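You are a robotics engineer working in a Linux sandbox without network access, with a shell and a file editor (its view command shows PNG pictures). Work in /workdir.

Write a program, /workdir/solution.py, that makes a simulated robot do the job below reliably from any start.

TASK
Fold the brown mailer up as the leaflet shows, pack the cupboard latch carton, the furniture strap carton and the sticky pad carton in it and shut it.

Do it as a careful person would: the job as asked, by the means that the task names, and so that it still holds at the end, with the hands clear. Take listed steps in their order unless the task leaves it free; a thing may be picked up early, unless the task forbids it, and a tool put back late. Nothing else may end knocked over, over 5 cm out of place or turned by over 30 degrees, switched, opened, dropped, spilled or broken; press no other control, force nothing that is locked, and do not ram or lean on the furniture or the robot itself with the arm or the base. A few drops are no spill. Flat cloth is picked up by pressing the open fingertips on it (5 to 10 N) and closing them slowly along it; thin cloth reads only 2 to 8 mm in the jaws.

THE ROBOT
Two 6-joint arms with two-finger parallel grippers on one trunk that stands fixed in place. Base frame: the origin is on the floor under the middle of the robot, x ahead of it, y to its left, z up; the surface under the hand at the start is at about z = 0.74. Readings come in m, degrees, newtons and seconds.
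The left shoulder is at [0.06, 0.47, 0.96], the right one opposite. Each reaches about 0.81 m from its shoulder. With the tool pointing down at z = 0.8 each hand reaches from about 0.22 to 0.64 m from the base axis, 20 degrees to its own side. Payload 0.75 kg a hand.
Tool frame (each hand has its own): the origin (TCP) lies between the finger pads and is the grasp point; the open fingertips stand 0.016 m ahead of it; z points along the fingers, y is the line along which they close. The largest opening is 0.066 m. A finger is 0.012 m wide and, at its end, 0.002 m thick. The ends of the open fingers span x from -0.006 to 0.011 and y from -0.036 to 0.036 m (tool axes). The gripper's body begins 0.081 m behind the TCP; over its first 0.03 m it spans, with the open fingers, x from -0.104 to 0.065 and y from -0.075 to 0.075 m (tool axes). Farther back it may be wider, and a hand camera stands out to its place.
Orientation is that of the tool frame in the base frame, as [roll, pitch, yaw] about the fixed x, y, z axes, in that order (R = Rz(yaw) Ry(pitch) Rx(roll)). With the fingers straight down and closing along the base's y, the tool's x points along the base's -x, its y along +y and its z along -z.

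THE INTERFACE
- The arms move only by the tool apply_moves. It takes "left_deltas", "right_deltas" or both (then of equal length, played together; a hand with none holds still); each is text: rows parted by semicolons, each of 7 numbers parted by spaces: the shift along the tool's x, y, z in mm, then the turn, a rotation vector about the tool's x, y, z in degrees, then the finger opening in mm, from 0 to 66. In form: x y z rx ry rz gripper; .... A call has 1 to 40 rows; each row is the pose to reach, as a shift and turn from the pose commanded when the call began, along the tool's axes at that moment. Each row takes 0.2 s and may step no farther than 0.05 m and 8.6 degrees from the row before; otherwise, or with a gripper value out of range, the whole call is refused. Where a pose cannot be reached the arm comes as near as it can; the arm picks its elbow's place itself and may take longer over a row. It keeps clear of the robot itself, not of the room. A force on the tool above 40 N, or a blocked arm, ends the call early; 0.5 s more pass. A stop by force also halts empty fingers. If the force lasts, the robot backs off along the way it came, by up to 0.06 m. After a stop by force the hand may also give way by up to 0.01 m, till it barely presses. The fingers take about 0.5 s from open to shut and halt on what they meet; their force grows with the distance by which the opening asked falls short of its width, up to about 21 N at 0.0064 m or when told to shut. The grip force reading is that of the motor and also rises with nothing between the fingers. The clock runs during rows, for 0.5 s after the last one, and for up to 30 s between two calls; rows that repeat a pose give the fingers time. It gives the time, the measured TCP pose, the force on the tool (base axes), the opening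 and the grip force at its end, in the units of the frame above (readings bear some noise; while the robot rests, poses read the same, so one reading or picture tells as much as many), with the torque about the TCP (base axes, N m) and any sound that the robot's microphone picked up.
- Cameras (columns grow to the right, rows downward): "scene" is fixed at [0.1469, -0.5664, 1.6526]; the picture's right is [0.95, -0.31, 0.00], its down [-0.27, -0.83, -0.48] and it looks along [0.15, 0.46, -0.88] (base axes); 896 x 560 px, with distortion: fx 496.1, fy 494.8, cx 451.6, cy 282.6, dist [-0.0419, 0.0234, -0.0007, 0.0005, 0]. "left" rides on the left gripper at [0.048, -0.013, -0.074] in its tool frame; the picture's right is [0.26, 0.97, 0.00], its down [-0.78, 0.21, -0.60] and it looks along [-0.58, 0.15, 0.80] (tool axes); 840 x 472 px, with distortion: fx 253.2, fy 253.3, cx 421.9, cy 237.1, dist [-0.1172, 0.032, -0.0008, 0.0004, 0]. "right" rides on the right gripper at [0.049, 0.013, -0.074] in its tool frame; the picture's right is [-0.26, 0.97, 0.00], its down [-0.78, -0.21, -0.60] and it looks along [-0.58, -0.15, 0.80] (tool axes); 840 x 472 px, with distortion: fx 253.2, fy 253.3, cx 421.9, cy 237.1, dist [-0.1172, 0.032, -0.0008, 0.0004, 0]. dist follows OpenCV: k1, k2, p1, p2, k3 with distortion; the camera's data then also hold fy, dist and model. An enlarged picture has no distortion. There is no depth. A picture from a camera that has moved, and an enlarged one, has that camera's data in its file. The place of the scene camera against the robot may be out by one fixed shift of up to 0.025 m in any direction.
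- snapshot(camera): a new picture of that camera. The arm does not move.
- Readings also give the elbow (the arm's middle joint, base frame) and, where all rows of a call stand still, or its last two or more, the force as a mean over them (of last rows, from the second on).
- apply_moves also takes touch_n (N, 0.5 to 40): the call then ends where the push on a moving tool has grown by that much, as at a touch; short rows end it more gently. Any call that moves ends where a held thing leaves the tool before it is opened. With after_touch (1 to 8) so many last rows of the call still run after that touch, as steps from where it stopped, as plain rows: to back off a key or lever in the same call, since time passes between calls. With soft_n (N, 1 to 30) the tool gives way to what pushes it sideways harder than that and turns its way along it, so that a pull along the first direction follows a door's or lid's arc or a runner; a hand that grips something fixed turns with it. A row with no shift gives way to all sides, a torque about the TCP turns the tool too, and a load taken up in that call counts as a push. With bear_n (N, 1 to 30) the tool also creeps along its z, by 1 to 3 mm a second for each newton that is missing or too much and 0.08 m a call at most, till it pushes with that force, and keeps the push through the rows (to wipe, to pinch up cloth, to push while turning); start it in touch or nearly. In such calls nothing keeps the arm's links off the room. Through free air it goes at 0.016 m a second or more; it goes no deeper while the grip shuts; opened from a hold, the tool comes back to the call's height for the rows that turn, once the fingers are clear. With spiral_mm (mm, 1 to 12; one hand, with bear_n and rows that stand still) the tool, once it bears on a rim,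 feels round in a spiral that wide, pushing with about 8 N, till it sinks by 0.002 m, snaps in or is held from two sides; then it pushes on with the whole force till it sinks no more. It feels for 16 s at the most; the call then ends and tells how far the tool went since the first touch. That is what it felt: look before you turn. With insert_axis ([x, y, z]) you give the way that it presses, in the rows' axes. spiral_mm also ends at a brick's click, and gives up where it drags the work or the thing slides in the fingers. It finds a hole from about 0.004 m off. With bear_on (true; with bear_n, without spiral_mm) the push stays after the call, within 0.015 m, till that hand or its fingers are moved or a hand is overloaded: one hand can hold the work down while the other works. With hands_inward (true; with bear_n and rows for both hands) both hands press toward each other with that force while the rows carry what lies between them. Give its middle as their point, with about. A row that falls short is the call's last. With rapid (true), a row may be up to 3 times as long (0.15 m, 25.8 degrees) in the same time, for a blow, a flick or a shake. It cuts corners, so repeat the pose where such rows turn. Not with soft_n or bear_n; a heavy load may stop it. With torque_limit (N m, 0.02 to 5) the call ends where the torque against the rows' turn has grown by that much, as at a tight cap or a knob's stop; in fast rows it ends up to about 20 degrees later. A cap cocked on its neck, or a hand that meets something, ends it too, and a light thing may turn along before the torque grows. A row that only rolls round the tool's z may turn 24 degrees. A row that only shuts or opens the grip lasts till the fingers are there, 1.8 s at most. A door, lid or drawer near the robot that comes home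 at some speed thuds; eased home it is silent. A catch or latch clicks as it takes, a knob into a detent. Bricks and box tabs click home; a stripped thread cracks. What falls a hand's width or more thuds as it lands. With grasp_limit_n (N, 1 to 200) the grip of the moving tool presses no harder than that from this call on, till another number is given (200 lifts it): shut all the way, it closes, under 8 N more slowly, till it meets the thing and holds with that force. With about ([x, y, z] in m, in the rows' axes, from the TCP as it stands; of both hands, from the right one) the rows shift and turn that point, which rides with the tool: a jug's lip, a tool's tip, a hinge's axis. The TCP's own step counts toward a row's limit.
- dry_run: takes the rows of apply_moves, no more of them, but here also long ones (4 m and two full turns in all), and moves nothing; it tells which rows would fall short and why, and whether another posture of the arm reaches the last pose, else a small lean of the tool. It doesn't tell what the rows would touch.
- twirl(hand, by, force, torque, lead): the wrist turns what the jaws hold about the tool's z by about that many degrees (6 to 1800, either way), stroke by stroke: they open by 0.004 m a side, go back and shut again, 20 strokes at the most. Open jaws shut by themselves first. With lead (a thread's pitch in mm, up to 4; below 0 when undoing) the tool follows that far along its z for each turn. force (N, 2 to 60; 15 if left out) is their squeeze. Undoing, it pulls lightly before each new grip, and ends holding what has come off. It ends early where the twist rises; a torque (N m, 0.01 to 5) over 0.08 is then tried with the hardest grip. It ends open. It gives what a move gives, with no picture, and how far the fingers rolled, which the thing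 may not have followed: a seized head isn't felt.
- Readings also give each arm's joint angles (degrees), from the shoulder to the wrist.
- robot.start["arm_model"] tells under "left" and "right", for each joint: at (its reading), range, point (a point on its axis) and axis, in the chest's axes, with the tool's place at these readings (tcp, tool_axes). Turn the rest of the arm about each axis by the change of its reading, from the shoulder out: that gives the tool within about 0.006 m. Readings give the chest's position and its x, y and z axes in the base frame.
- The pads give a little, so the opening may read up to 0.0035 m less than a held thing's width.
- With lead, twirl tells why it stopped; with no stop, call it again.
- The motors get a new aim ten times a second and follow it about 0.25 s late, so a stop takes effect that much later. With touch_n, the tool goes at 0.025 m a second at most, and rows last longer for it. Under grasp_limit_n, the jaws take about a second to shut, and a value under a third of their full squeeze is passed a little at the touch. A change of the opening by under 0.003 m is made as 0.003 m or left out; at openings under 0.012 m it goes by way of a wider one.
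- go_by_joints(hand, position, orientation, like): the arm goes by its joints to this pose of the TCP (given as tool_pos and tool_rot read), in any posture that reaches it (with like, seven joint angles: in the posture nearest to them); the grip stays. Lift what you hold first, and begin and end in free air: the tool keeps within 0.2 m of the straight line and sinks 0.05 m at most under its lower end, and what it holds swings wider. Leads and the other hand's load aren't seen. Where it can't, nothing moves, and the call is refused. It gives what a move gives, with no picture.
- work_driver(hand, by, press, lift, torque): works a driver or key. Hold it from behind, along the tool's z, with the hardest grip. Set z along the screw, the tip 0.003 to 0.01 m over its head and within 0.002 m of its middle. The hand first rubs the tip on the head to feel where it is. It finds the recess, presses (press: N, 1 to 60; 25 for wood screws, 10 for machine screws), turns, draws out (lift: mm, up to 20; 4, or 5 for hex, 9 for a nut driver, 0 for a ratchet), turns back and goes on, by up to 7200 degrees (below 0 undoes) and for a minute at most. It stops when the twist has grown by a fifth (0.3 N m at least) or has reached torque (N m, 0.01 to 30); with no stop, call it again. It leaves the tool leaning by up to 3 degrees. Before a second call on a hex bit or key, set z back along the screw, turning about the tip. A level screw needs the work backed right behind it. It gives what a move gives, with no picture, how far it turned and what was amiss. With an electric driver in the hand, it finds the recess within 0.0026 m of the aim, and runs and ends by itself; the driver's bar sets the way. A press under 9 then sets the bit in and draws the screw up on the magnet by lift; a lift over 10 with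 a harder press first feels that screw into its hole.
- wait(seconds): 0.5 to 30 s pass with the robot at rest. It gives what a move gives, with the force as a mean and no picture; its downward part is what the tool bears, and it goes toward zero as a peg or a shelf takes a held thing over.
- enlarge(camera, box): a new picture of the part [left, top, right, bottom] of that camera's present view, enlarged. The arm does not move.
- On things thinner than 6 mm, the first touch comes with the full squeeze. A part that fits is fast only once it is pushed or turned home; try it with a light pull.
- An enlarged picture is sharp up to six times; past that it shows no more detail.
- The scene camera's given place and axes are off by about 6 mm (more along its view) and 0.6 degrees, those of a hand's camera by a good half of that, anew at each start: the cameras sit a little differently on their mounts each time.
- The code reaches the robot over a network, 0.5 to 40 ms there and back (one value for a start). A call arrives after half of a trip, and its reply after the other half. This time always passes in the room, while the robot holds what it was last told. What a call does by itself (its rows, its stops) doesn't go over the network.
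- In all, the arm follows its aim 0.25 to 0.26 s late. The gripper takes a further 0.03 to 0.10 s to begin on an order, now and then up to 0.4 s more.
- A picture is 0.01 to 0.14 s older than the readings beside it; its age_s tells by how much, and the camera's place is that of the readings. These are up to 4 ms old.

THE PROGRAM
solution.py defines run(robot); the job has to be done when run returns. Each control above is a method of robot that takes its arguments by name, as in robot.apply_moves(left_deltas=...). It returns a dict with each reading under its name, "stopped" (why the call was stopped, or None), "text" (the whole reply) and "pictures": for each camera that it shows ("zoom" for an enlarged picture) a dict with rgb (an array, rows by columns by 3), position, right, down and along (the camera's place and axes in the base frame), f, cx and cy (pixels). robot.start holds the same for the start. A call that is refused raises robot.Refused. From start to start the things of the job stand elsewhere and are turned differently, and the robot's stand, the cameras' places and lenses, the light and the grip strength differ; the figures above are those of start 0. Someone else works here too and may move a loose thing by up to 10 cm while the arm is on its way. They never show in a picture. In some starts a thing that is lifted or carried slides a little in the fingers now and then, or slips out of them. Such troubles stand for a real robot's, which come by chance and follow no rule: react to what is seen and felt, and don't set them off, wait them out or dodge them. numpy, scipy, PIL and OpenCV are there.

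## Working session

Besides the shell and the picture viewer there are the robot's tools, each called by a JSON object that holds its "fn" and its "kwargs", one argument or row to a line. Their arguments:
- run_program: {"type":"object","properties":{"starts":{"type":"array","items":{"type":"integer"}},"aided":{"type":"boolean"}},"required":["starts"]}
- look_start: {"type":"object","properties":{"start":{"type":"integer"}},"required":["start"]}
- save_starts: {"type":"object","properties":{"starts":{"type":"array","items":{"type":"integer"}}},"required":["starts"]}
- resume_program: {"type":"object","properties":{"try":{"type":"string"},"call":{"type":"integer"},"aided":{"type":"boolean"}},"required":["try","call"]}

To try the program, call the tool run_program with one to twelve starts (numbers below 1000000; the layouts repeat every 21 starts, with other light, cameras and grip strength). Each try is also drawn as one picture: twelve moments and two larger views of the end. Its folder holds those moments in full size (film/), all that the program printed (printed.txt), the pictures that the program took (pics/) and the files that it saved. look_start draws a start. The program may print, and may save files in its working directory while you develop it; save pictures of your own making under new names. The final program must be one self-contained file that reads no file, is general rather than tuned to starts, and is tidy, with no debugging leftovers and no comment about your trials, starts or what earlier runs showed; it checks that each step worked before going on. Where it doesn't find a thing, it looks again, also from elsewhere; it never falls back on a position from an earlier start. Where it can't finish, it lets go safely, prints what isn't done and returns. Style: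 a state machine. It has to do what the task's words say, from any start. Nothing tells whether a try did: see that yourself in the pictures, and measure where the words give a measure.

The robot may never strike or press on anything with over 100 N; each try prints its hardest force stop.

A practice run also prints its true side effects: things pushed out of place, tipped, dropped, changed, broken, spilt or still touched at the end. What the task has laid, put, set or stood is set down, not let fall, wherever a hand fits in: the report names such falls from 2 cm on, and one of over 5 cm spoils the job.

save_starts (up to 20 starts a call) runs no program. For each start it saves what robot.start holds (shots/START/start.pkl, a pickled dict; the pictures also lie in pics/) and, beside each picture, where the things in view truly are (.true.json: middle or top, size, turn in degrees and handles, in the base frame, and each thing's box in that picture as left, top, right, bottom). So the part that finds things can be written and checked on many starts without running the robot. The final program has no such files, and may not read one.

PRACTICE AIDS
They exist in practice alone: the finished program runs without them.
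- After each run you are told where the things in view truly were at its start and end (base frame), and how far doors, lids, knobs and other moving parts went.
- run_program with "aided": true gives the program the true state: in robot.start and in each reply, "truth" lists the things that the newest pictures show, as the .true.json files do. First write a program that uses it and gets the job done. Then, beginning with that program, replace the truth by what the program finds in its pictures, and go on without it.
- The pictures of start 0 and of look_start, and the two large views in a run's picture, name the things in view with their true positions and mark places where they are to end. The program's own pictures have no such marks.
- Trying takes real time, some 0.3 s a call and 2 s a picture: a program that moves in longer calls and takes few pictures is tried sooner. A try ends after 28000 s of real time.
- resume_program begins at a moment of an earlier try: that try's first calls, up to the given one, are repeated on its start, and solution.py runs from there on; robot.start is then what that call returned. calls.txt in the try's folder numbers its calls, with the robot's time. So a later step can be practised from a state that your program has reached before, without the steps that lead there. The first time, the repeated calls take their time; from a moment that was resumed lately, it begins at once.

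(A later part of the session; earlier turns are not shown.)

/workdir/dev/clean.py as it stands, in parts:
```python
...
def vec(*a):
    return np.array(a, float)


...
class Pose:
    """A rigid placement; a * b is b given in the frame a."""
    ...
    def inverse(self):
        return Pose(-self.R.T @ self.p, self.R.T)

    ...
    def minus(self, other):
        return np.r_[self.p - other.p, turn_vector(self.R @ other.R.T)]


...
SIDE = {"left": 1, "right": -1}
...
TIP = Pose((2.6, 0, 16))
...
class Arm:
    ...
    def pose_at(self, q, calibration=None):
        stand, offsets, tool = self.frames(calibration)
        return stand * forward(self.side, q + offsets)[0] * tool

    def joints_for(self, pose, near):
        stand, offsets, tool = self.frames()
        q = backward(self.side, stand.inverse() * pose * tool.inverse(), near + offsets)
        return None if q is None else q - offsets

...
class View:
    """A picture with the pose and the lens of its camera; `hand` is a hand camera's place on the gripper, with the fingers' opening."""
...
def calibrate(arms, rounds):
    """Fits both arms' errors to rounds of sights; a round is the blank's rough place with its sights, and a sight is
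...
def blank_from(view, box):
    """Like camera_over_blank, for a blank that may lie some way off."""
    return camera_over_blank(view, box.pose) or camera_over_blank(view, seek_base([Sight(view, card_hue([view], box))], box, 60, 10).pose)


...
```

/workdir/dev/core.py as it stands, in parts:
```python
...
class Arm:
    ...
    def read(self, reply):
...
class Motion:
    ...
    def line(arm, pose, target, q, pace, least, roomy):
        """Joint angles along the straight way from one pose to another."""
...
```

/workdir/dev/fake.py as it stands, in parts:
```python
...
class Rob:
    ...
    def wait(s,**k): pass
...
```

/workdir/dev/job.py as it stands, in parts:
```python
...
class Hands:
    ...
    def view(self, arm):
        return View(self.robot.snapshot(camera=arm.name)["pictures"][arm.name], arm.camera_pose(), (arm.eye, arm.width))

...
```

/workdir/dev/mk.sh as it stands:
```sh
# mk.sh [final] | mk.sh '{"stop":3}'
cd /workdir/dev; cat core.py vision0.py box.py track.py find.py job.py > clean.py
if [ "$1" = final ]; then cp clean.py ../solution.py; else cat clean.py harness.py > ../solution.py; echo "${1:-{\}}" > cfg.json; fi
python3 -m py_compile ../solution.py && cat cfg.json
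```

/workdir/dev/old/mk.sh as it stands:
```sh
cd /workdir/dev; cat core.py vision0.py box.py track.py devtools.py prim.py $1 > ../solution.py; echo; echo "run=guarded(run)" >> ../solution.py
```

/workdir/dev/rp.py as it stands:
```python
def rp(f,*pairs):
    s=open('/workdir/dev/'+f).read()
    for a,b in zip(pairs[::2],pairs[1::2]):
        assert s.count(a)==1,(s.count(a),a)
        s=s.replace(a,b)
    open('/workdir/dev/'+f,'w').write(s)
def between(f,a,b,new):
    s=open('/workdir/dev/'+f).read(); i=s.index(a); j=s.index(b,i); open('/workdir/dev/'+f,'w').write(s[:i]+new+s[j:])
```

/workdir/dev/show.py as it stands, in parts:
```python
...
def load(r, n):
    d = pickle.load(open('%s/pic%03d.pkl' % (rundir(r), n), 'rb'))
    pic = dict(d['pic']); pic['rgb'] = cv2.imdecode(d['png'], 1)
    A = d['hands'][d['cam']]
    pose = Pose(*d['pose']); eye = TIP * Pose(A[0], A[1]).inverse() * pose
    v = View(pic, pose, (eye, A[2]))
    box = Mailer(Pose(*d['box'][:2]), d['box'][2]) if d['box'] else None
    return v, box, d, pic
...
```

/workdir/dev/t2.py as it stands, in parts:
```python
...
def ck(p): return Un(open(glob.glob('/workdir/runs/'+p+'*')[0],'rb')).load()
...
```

```bash
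cd /workdir/dev && grep -h "CAL" /workdir/runs/069_start*/trace.txt /workdir/runs/067_start*/trace.txt | cut -c1-140 | sed 's/  */ /g'; grep -A3 CAL /workdir/runs/069_start59/trace.txt | head -4;  python3 show.py 069_start59 30 33 36 39
```

```text
 CAL [313. -85. 740.] -25.8 [2.3 1.2 0.9 0.9 2.3 1.1 1.4 1.3 0.8 2.3] 1s
 CAL [305.3 -10.8 740. ] -4.4 [1.3 1. 1.3 2. 1.1 2.7 1. 1.4 1.3 1. 1.2 1.1] 1s
 CAL [254.8 -18.1 740. ] -11.3 [0.7 0.6 0.6 0.4 0.7 0.9 0.6 0.4 0.6 0.4] 0s
 CAL [294.3 4.2 740. ] -1.7 [1. 2.1 0.7 0.8 0.8 1.3 0.7 1.1 1. 0.5 0.8 0.8] 1s
 CAL [ 271.3 -111.6 740. ] -10.0 [0.6 0.6 0.5 0.4 0.6 0.4 0.5 0.8 0.4 0.5] 0s
 CAL [298.7 -8.4 740. ] -1.4 [1.1 0.8 0.5 0.8 0.7 1. 0.6 1. 0.6 0.6 0.9 0.5] 1s
 CAL [ 285.1 -137.8 740. ] 14.7 [0.6 1.1 0.5 0.7 0.7 0.5 0.5 0.3 0.7 0.2] 1s
 CAL [294.4 -13. 740. ] 1.2 [0.6 1. 0.8 0.5 0.8 0.6 0.6 1.4 0.6 0.9 0.6 0.7] 1s
 CAL [341.3 8.7 740. ] 27.0 [0.7 0.6 0.4 0.3 0.4 0.6 0.3 0.5 0.5 0.7] 1s
 CAL [305.1 -2.4 740. ] 4.2 [0.7 1.1 0.9 0.6 0.7 0.8 1. 1.1 1. 0.4 0.9 0.8] 1s
 CAL [358.3 -13.5 740. ] 30.8 [3.1 1.6 1.8 1.9 1.1 2.7 1.3 1.3 2.4 2.8] 1s
 CAL [308.9 -5.4 740. ] 3.5 [3. 3.8 3.5 2.5 1.5 2.1 3.9 1.1 2.1 3.1 3.5 1.7] 2s
 CAL [308.7 -5.4 740. ] 3.5 [4. 2.2 1.5 1.8 2.7 3.1 4.6 3.3 3. 2. 3. 3.3] 2s
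 CAL [309.2 -5.9 740. ] 3.5 [2.4 1.8 3.1 1.7 3.1 3.9 4.7 1.2 2.2 1.8 1.2 3.2] 2s
 CAL [298.9 -75.2 740. ] 15.1 [1.4 1.2 0.5 0.9 0.8 0.3 0.4 0.2 0.5 0.2] 1s
 CAL [300. -4.5 740. ] 1.0 [0.7 0.9 1. 0.7 0.6 0.5 0.7 1.1 0.9 0.6 0.6 0.5] 1s
 CAL [319.3 -32.1 740. ] -18.3 [1.7 1.1 0.5 0.6 1.2 1.1 1. 0.7 0.6 1. ] 0s
 CAL [306.1 0.3 740. ] -4.3 [1. 0.9 0.7 1.1 1. 1.5 0.7 1.1 1.1 0.4 1.6 1.2] 1s
 CAL [320.1 40.6 740. ] -38.2 [2.5 0.6 1.2 1.4 1.5 1.8 1.1 0.8 0.9 4.2] 1s
 CAL [299. 1.6 740. ] -3.2 [1.8 2.1 2.3 2.3 3. 2.4 0.5 1.3 2.2 1.7 2.8 1.6] 1s
 CAL [338.4 -24.1 740. ] -26.1 [0.7 0.6 0.5 0.8 0.8 0.7 0.9 0.7 0.6 0.5] 1s
 CAL [305.5 -2.3 740. ] -5.1 [1.1 0.7 0.6 0.7 0.5 1. 0.5 1.1 0.5 0.5 1.5 0.6] 1s
 CAL [313.2 -85.5 740. ] -25.9 [1.6 0.9 1. 1. 2.1 1.7 1.3 0.9 0.8 1.7] 0s
 CAL [297. -1.1 740. ] -0.5 [1.5 1.3 1.4 1.4 1.3 1.4 1.1 1.1 1.5 0.7 1.2 0.8] 1s
 CAL [303.9 17.9 740. ] 19.1 [1.2 1.1 0.5 0.5 0.7 1.5 0.9 0.2 0.7 0.7] 1s
 CAL [298.1 1.1 740. ] 1.9 [1.2 1.5 1.1 0.6 1. 1.1 0.7 1.2 0.7 0.7 1.1 1. ] 2s
 CAL [358.3 -13.5 740. ] 30.8 [3.1 1.6 1.8 1.9 1.1 2.7 1.3 1.3 2.4 2.8] 1s
     [ 0.   0.1  0.2 -0.9 -0.  -3.9  0.   0.6  0.5  0.  -0.1  0.   0.4 -0.   1.2  0.1  0.2 -0.1]
     [ 0.9 -0.1  0.5 -1.7 -1.9 -0.6 -0.6  0.6  0.1  0.1 -0.1 -0.  -0.4  0.  -0.6 -0.3 -0.1  0.1]
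    eyes [ 42.3 -14.2 -69. ] [ 51.   12.6 -77.4]
```

View /workdir/v/a.png

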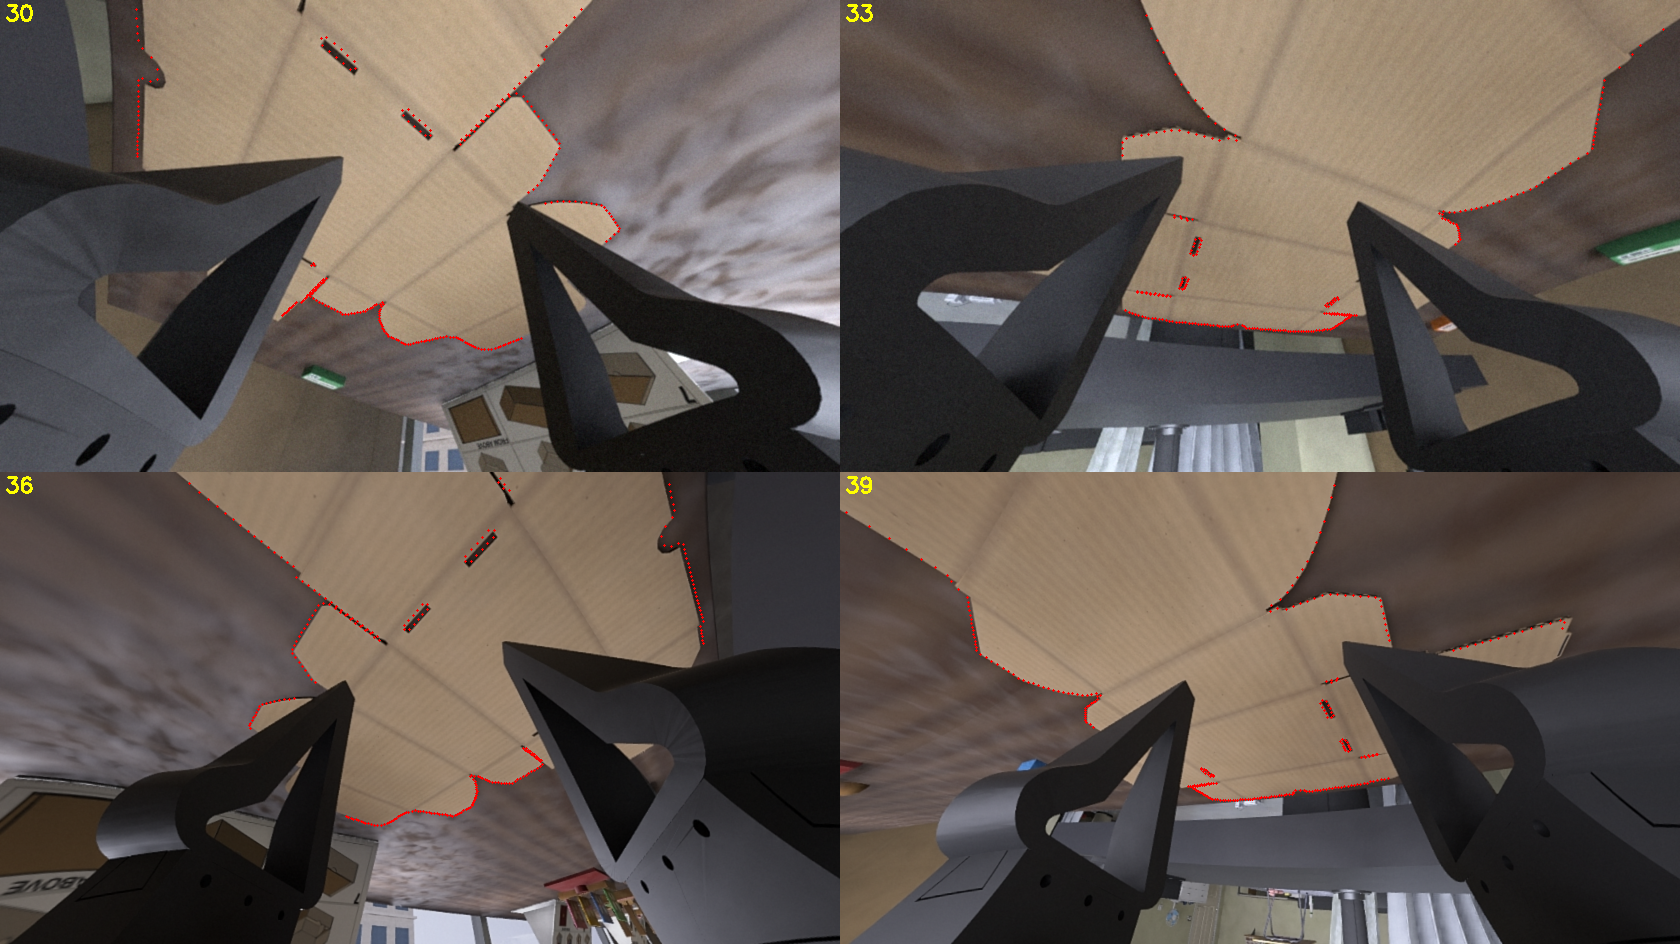

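```bash
cd /workdir/dev && grep -n "pkl\|def cal\|calibrate" harness.py | head; cat show.py | head -30
```

```text
21:        def call(**kw):
53:                     box=J.box and (J.box.pose.p, J.box.pose.R, dict(J.box.angles)), hands={A.name: (A.pose.p, A.pose.R, A.width) for A in J.arms}), open('pic%03d.pkl' % NP[0], 'wb'))
102:        pickle.dump((B.p, B.R, dict(self.box.angles)), open('fit%03d.pkl' % NP[0], 'wb'))
103:        pickle.dump((len(arms or self.arms), k, {A.name: A.hue for A in self.arms}), open('arg%03d.pkl' % NP[0], 'wb'))
111:_calibrate = calibrate
112:def calibrate(*a):
113:    t0 = time.process_time(); r = _calibrate(*a); tr(' CAL', r[1].p, '%.1f' % r[1].yaw, r[2], '%.0fs' % (time.process_time() - t0)); tr('    ', r[0][0]); tr('    ', r[0][1]); tr('    eyes', *[A.eye.p for A in a[0]]); return r
129:        d = min((ld(f) for g in CFG['resume'].split() for f in glob.glob('/workdir/runs/%s*.pkl' % g)), key=lambda d: sum(abs(A.joints - d['motion'].arms[k].joints).max() for k, A in J.motion.arms.items())); robot.n = d.pop('n')
141:        f = 'ck%02d_%d.pkl' % (k, robot.n); Pk(open(f, 'wb')).dump({a: v for a, v in J.__dict__.items() if a not in ('states', 'step', 'robot', 'recover')} | dict(n=robot.n))
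import sys, pickle, glob, os
src = ''.join(open('/workdir/dev/%s.py' % n).read() for n in ('core', 'vision0', 'box', 'track', 'find'))
exec(src)
def rundir(r): return glob.glob('/workdir/runs/%s*' % r)[0]
def load(r, n):
    d = pickle.load(open('%s/pic%03d.pkl' % (rundir(r), n), 'rb'))
    pic = dict(d['pic']); pic['rgb'] = cv2.imdecode(d['png'], 1)
    A = d['hands'][d['cam']]
    pose = Pose(*d['pose']); eye = TIP * Pose(A[0], A[1]).inverse() * pose
    v = View(pic, pose, (eye, A[2]))
    box = Mailer(Pose(*d['box'][:2]), d['box'][2]) if d['box'] else None
    return v, box, d, pic
def fit_of(r, n):
    for k in (n, n + 1):
        f = '%s/fit%03d.pkl' % (rundir(r), k)
        if os.path.exists(f):
            p, R, a = pickle.load(open(f, 'rb')); return Mailer(Pose(p, R), a)
def draw(v, pic, box, s=1.0):
    im = cv2.resize(np.ascontiguousarray(pic['rgb'][:, :, ::-1]), None, fx=s, fy=s)
    if box:
        P = Sight(v, BROWN).edges(box)[0]
        if len(P):
            for p in v.pixels(P): cv2.circle(im, tuple(np.int32((p + .5) * s)), 1, (0, 0, 255), -1)
    return im
if __name__ == '__main__':
    r = sys.argv[1]; ims = []
    for a in sys.argv[2:]:
        n = int(a.rstrip('n')); v, box, d, pic = load(r, n)
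        ims.append(draw(v, pic, None if a.endswith('n') else fit_of(r, n) or box)); cv2.putText(ims[-1], a, (5, 20), 0, .7, (0, 255, 255), 2)
    while len(ims) % 2 and len(ims) > 1: ims.append(ims[0] * 0)
```

```bash
cd /workdir/dev && cat > t4.py <<'EOF'
from t2 import *
import show
d=ck('069_start59/ck02_88'); arms=[d['motion'].arms[k] for k in SIDE]
for first in (30,45):
    sights=[]; info=[]
    for n in range(first,first+12):
        v,box,dd,pic=show.load('069_start59',n); A=d['motion'].arms[dd['cam']]; H=dd['hands'][dd['cam']]
        q=A.joints_for(Pose(H[0],H[1]),vec(40,0,100,0,70,0))
        V=View(pic,Pose(*dd['pose']),(A.eye,H[2]))
        s=blank_from(V,d['box'])
        if s: sights.append((A,q,*s)); info.append((n,dd['cam'],pic.get('age_s')))
    e,pose,m=calibrate(arms,d['rounds']+[(d['box'].pose,sights)])
    for (A,q,seen,I),i,mm in zip(sights,info,m):
        r=(pose.inverse()*A.pose_at(q,e[arms.index(A)])*TIP.inverse()*A.eye).minus(seen)
        print(i,np.array2string(r,precision=2),'%.1f'%mm,'sd',np.array2string(np.sqrt(np.diag(np.linalg.inv(I))),precision=2), q.round())
    print()
EOF
python3 t4.py
```

```text
(30, 'left', 0.131) [ 0.78 -1.52 -1.14  0.23  0.06  0.12] 3.0 sd [0.15 0.16 0.13 0.05 0.03 0.02] [52. 30. 90.  4. 56. -5.]
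(31, 'left', 0.138) [ 0.86 -1.31 -1.27 -0.34 -0.31  0.19] 3.8 sd [0.18 0.21 0.13 0.05 0.03 0.03] [54. 33. 95.  1. 27.  8.]
(32, 'left', 0.123) [-0.75  1.61  0.34  0.02  0.39 -0.19] 3.4 sd [0.09 0.07 0.08 0.02 0.02 0.02] [ 48.  21. 119.  41.  25. -72.]
(33, 'left', 0.122) [ 0.53 -0.53  0.33  0.04 -0.05 -0.44] 2.5 sd [0.1  0.16 0.15 0.04 0.02 0.03] [  41.   48.   63.   15.   70. -130.]
(34, 'left', 0.139) [-0.62 -0.22  0.27 -0.08 -0.16 -0.12] 1.5 sd [0.14 0.12 0.14 0.04 0.03 0.03] [ 58.  30. 101.  -0.  31. -78.]
(35, 'left', 0.109) [0.07 0.71 0.31 0.03 0.13 0.32] 2.1 sd [0.12 0.13 0.27 0.04 0.05 0.02] [ 30.  25. 118.  79.  38. -32.]
(36, 'right', 0.125) [ 0.68  2.31 -1.31 -0.18  0.15 -0.24] 3.9 sd [0.14 0.15 0.12 0.04 0.03 0.02] [ 51.  29.  91.   6.  58. -10.]
(37, 'right', 0.132) [ 0.12  0.41  0.09  0.07 -0.11 -0.1 ] 1.1 sd [0.1  0.14 0.12 0.04 0.03 0.02] [52. 32. 96.  3. 28.  3.]
(38, 'right', 0.117) [-1.13 -0.76  0.1   0.06  0.12  0.14] 2.1 sd [0.09 0.07 0.08 0.02 0.02 0.02] [ 46.  21. 119.  43.  28. -78.]
(39, 'right', 0.128) [ 0.38  1.09  0.26 -0.11 -0.05  0.54] 3.1 sd [0.12 0.14 0.15 0.04 0.03 0.03] [  39.   48.   62.   17.   73. -134.]
(40, 'right', 0.123) [-1.92 -0.06  0.19 -0.01 -0.42  0.22] 3.5 sd [0.12 0.11 0.11 0.03 0.03 0.02] [ 56.  29. 102.   2.  33. -83.]
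(41, 'right', 0.116) [ 0.02 -0.27  0.56 -0.03  0.05 -0.28] 1.7 sd [0.12 0.13 0.16 0.04 0.04 0.02] [ 28.  25. 118.  79.  41. -36.]

(45, 'left', 0.136) [ 1.13 -2.33 -1.64  0.11  0.05 -0.01] 4.0 sd [0.16 0.17 0.13 0.05 0.03 0.02] [53. 29. 90.  5. 56. -5.]
(46, 'left', 0.119) [ 0.27 -1.19 -0.75 -0.08 -0.2   0.06] 2.2 sd [0.17 0.2  0.13 0.05 0.03 0.03] [54. 33. 95.  0. 28.  8.]
(47, 'left', 0.128) [-0.42  0.64  0.39 -0.04  0.15 -0.06] 1.5 sd [0.09 0.07 0.07 0.02 0.02 0.02] [ 48.  21. 119.  41.  25. -73.]
(48, 'left', 0.106) [ 0.51 -0.56  0.31  0.03  0.05 -0.31] 1.8 sd [0.11 0.17 0.15 0.04 0.03 0.03] [  41.   48.   62.   16.   70. -130.]
(49, 'left', 0.114) [-1.58 -0.19  0.21  0.01 -0.37  0.01] 2.7 sd [0.12 0.12 0.13 0.04 0.03 0.03] [ 58.  29. 102.  -0.  31. -78.]
(50, 'left', 0.117) [0.23 0.6  0.15 0.02 0.23 0.48] 3.1 sd [0.12 0.13 0.26 0.04 0.05 0.02] [ 30.  25. 118.  79.  38. -32.]
(51, 'right', 0.132) [ 0.47  3.2  -1.34 -0.21 -0.01 -0.11] 4.6 sd [0.14 0.15 0.13 0.04 0.03 0.02] [ 51.  29.  91.   6.  58. -10.]
(52, 'right', 0.116) [ 0.19  1.06 -1.16  0.3  -0.38 -0.01] 3.3 sd [0.1  0.14 0.12 0.04 0.03 0.02] [52. 32. 96.  3. 28.  2.]
(53, 'right', 0.124) [-1.24 -0.88  0.54  0.03  0.23  0.28] 3.0 sd [0.09 0.08 0.08 0.02 0.02 0.02] [ 46.  21. 119.  43.  28. -78.]
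(54, 'right', 0.136) [ 0.37  0.61  0.51 -0.04 -0.09  0.35] 2.0 sd [0.13 0.14 0.17 0.04 0.03 0.03] [  39.   48.   63.   17.   72. -134.]
(55, 'right', 0.11) [-2.12  0.14  0.07 -0.04 -0.25  0.06] 2.9 sd [0.12 0.11 0.11 0.03 0.03 0.02] [ 56.  29. 102.   2.  33. -83.]
(56, 'right', 0.127) [-0.07 -0.27  0.62 -0.05  0.11 -0.58] 3.4 sd [0.12 0.13 0.17 0.04 0.04 0.03] [ 28.  26. 118.  80.  41. -37.]
```

```bash
cd /workdir/dev && python3 - <<'EOF'
import pickle,glob,re,numpy as np
for r in sorted(glob.glob('/workdir/runs/06[79]_start*')):
    ages=[pickle.load(open(f,'rb'))['pic'].get('age_s') for f in sorted(glob.glob(r+'/pic0[01]*.pkl'))]
    cal=[l for l in open(r+'/trace.txt') if l.startswith(' CAL')][1]
    print(r[-11:], '%.3f'%np.mean(ages), '%.1f'%np.mean([float(x) for x in re.findall(r'\[([^\]]*)\]',cal)[1].split()]))
EOF
sed -n 15,60p harness.py
```

```text
067_start21 0.035 0.7
067_start23 0.030 1.0
067_start26 0.096 2.0
/067_start3 0.028 0.8
067_start37 0.079 1.2
/067_start9 0.036 1.0
069_start37 0.082 1.4
069_start43 0.032 1.0
069_start46 0.036 0.8
069_start49 0.026 0.8
069_start56 0.037 0.8
069_start59 0.121 2.6
        s.robot, s.n, s.start, s.Refused, s.truth, s.t, s.fresh = robot, 0, robot.start, robot.Refused, {}, 0, set()
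        s.note(robot.start)
    def note(s, r):
        for t in r.get('truth') or []:
            k = t['name'].replace('brown mailer ', ''); s.truth[k] = t; s.fresh.add(k)
    def __getattr__(s, name):
        def call(**kw):
            s.n += 1
            if name in ('apply_moves', 'go_by_joints'): s.fresh = set()
            r = getattr(s.robot, name)(**kw); s.t = r.get('t', s.t)
            if r.get('pictures'): s.note(r)
            for l in r.get('text', '').split('\n') if name in ('apply_moves', 'wait', 'go_by_joints') else ():
                if l and not l.startswith(('left_', 'right_', 'chest', 't:', 'stops so')) and 'joints allow' not in l: tr('    TEXT', l[:260])
            return r
        return call


def where(depth=2):
    f = sys._getframe(depth); out = []
    while f and f.f_code.co_name != 'step':
        if f.f_code.co_name not in ('go', 'work', 'carry', 'move', 'look_in_place', 'look', '<listcomp>', 'hview', 'hlook', 'pinch'): out.append('%s:%d' % (f.f_code.co_name, f.f_lineno - f.f_code.co_firstlineno))
        f = f.f_back
    return '<'.join(out[:2])


def truth_text(J, names=None):
    T, fresh = J.robot.truth, J.robot.fresh; out = []
    if 'brown mailer' in fresh and J.box:
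        b = T['brown mailer']; out.append('dB %.1f %.1f %.1f z%.0f t%.0f' % (J.box.pose.p[0] - b['centre'][0] * 1e3, J.box.pose.p[1] - b['centre'][1] * 1e3, wrap(J.box.pose.yaw - b['yaw'] - 90, 180), b['centre'][2] * 1e3 - 741, b['tilt']))
    for k in CREASES:
        if k in fresh and J.box and (k in (names or ()) or abs(T[k]['now'] - J.box.angles[k]) > 6): out.append('%s=%.0f(%.0f)' % (ab(k), J.box.angles[k], T[k]['now']))
    return ' '.join(out)


def logpic(J, pic, pose, cam):
    NP[0] += 1
    if CFG['keep']:
        pickle.dump(dict(cam=cam, pic={k: v for k, v in pic.items() if k != 'rgb'}, png=cv2.imencode('.png', np.asarray(pic['rgb']))[1], pose=(pose.p, pose.R), truth={k: J.robot.truth[k] for k in J.robot.fresh},
                     box=J.box and (J.box.pose.p, J.box.pose.R, dict(J.box.angles)), hands={A.name: (A.pose.p, A.pose.R, A.width) for A in J.arms}), open('pic%03d.pkl' % NP[0], 'wb'))


SC = []
def film(J, tag, P=None, size=520):
    if not SC: SC.append(J.scene())
    P = J.box.pose((0, 0, 50)) if P is None else P
    v = SC[0]; c = v.pixels(np.array(P, float)); w = size / np.linalg.norm(P - v.pose.p) * v.focal[0] / 2
```

```bash
cd /workdir/dev && cat > e.py <<'EOF'
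from rp import *
rp('core.py',
'''        self.clicks = 0

    def take(self, reply):
        self.clicks += sum(line.count("click") for line in reply["text"].splitlines() if line.startswith("heard"))
        for arm in self.arms.values():
            arm.read(reply)
''','''        self.clicks, self.still = 0, True

    def take(self, reply, still=False):
        self.clicks += sum(line.count("click") for line in reply["text"].splitlines() if line.startswith("heard"))
        self.still = still
        for arm in self.arms.values():
            arm.read(reply)

    def come_to_rest(self):
        """Lets the soft joints settle, so that a picture, which is older than the readings, fits them."""
        if not self.still:
            self.take(self.robot.wait(seconds=0.5), still=True)
''')
rp('job.py',
'''    def view(self, arm):
''','''    def view(self, arm):
        self.motion.come_to_rest()
''',
'''np.percentile(misfits, 75) > 3''','''np.percentile(misfits, 75) > 4''')
EOF
python3 e.py; grep -n "hview\|\.view\b\|_take\|\.take" harness.py fake.py; grep -n "def wait" fake.py; sh mk.sh '{"tries":3}'; python3 fake.py 2 3 2>&1 | tail -3
```

```text
harness.py:35:        if f.f_code.co_name not in ('go', 'work', 'carry', 'move', 'look_in_place', 'look', '<listcomp>', 'hview', 'hlook', 'pinch'): out.append('%s:%d' % (f.f_code.co_name, f.f_lineno - f.f_code.co_firstlineno))
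harness.py:68:            O = J.other(A); J.view(O); T = J.robot.truth; names = side_creases(A)
harness.py:86:def hview(self, arm):
harness.py:90:Hands.view = hview
fake.py:72:Hands.look=look; Hands.view=nop; Hands.scene=nop; Hands.check_pinch=staticmethod(nop); Hands.pinch=pinch
12:    def wait(s,**k): pass
{"tries":3}
  parked fsc [ 433. -279.] -> [ 305. -358.] True
== measure the arms
  sights 12
```

```bash
cd /workdir/dev && sed -n 84,92p harness.py
```

```text
def hview(self, arm):
    reply = self.robot.snapshot(camera=arm.name)
    logpic(self, reply['pictures'][arm.name], arm.camera_pose(), arm.name)
    return View(reply['pictures'][arm.name], arm.camera_pose(), (arm.eye, arm.width))
Hands.view = hview

FITS = []; _refine = refine
```

```bash
cd /workdir/dev && sed -i 's/^    reply = self.robot.snapshot(camera=arm.name)$/    self.motion.come_to_rest(); reply = self.robot.snapshot(camera=arm.name)/' harness.py && sh mk.sh '{"tries":3}' && grep -c come_to_rest ../solution.py
```

```text
{"tries":3}
3
```

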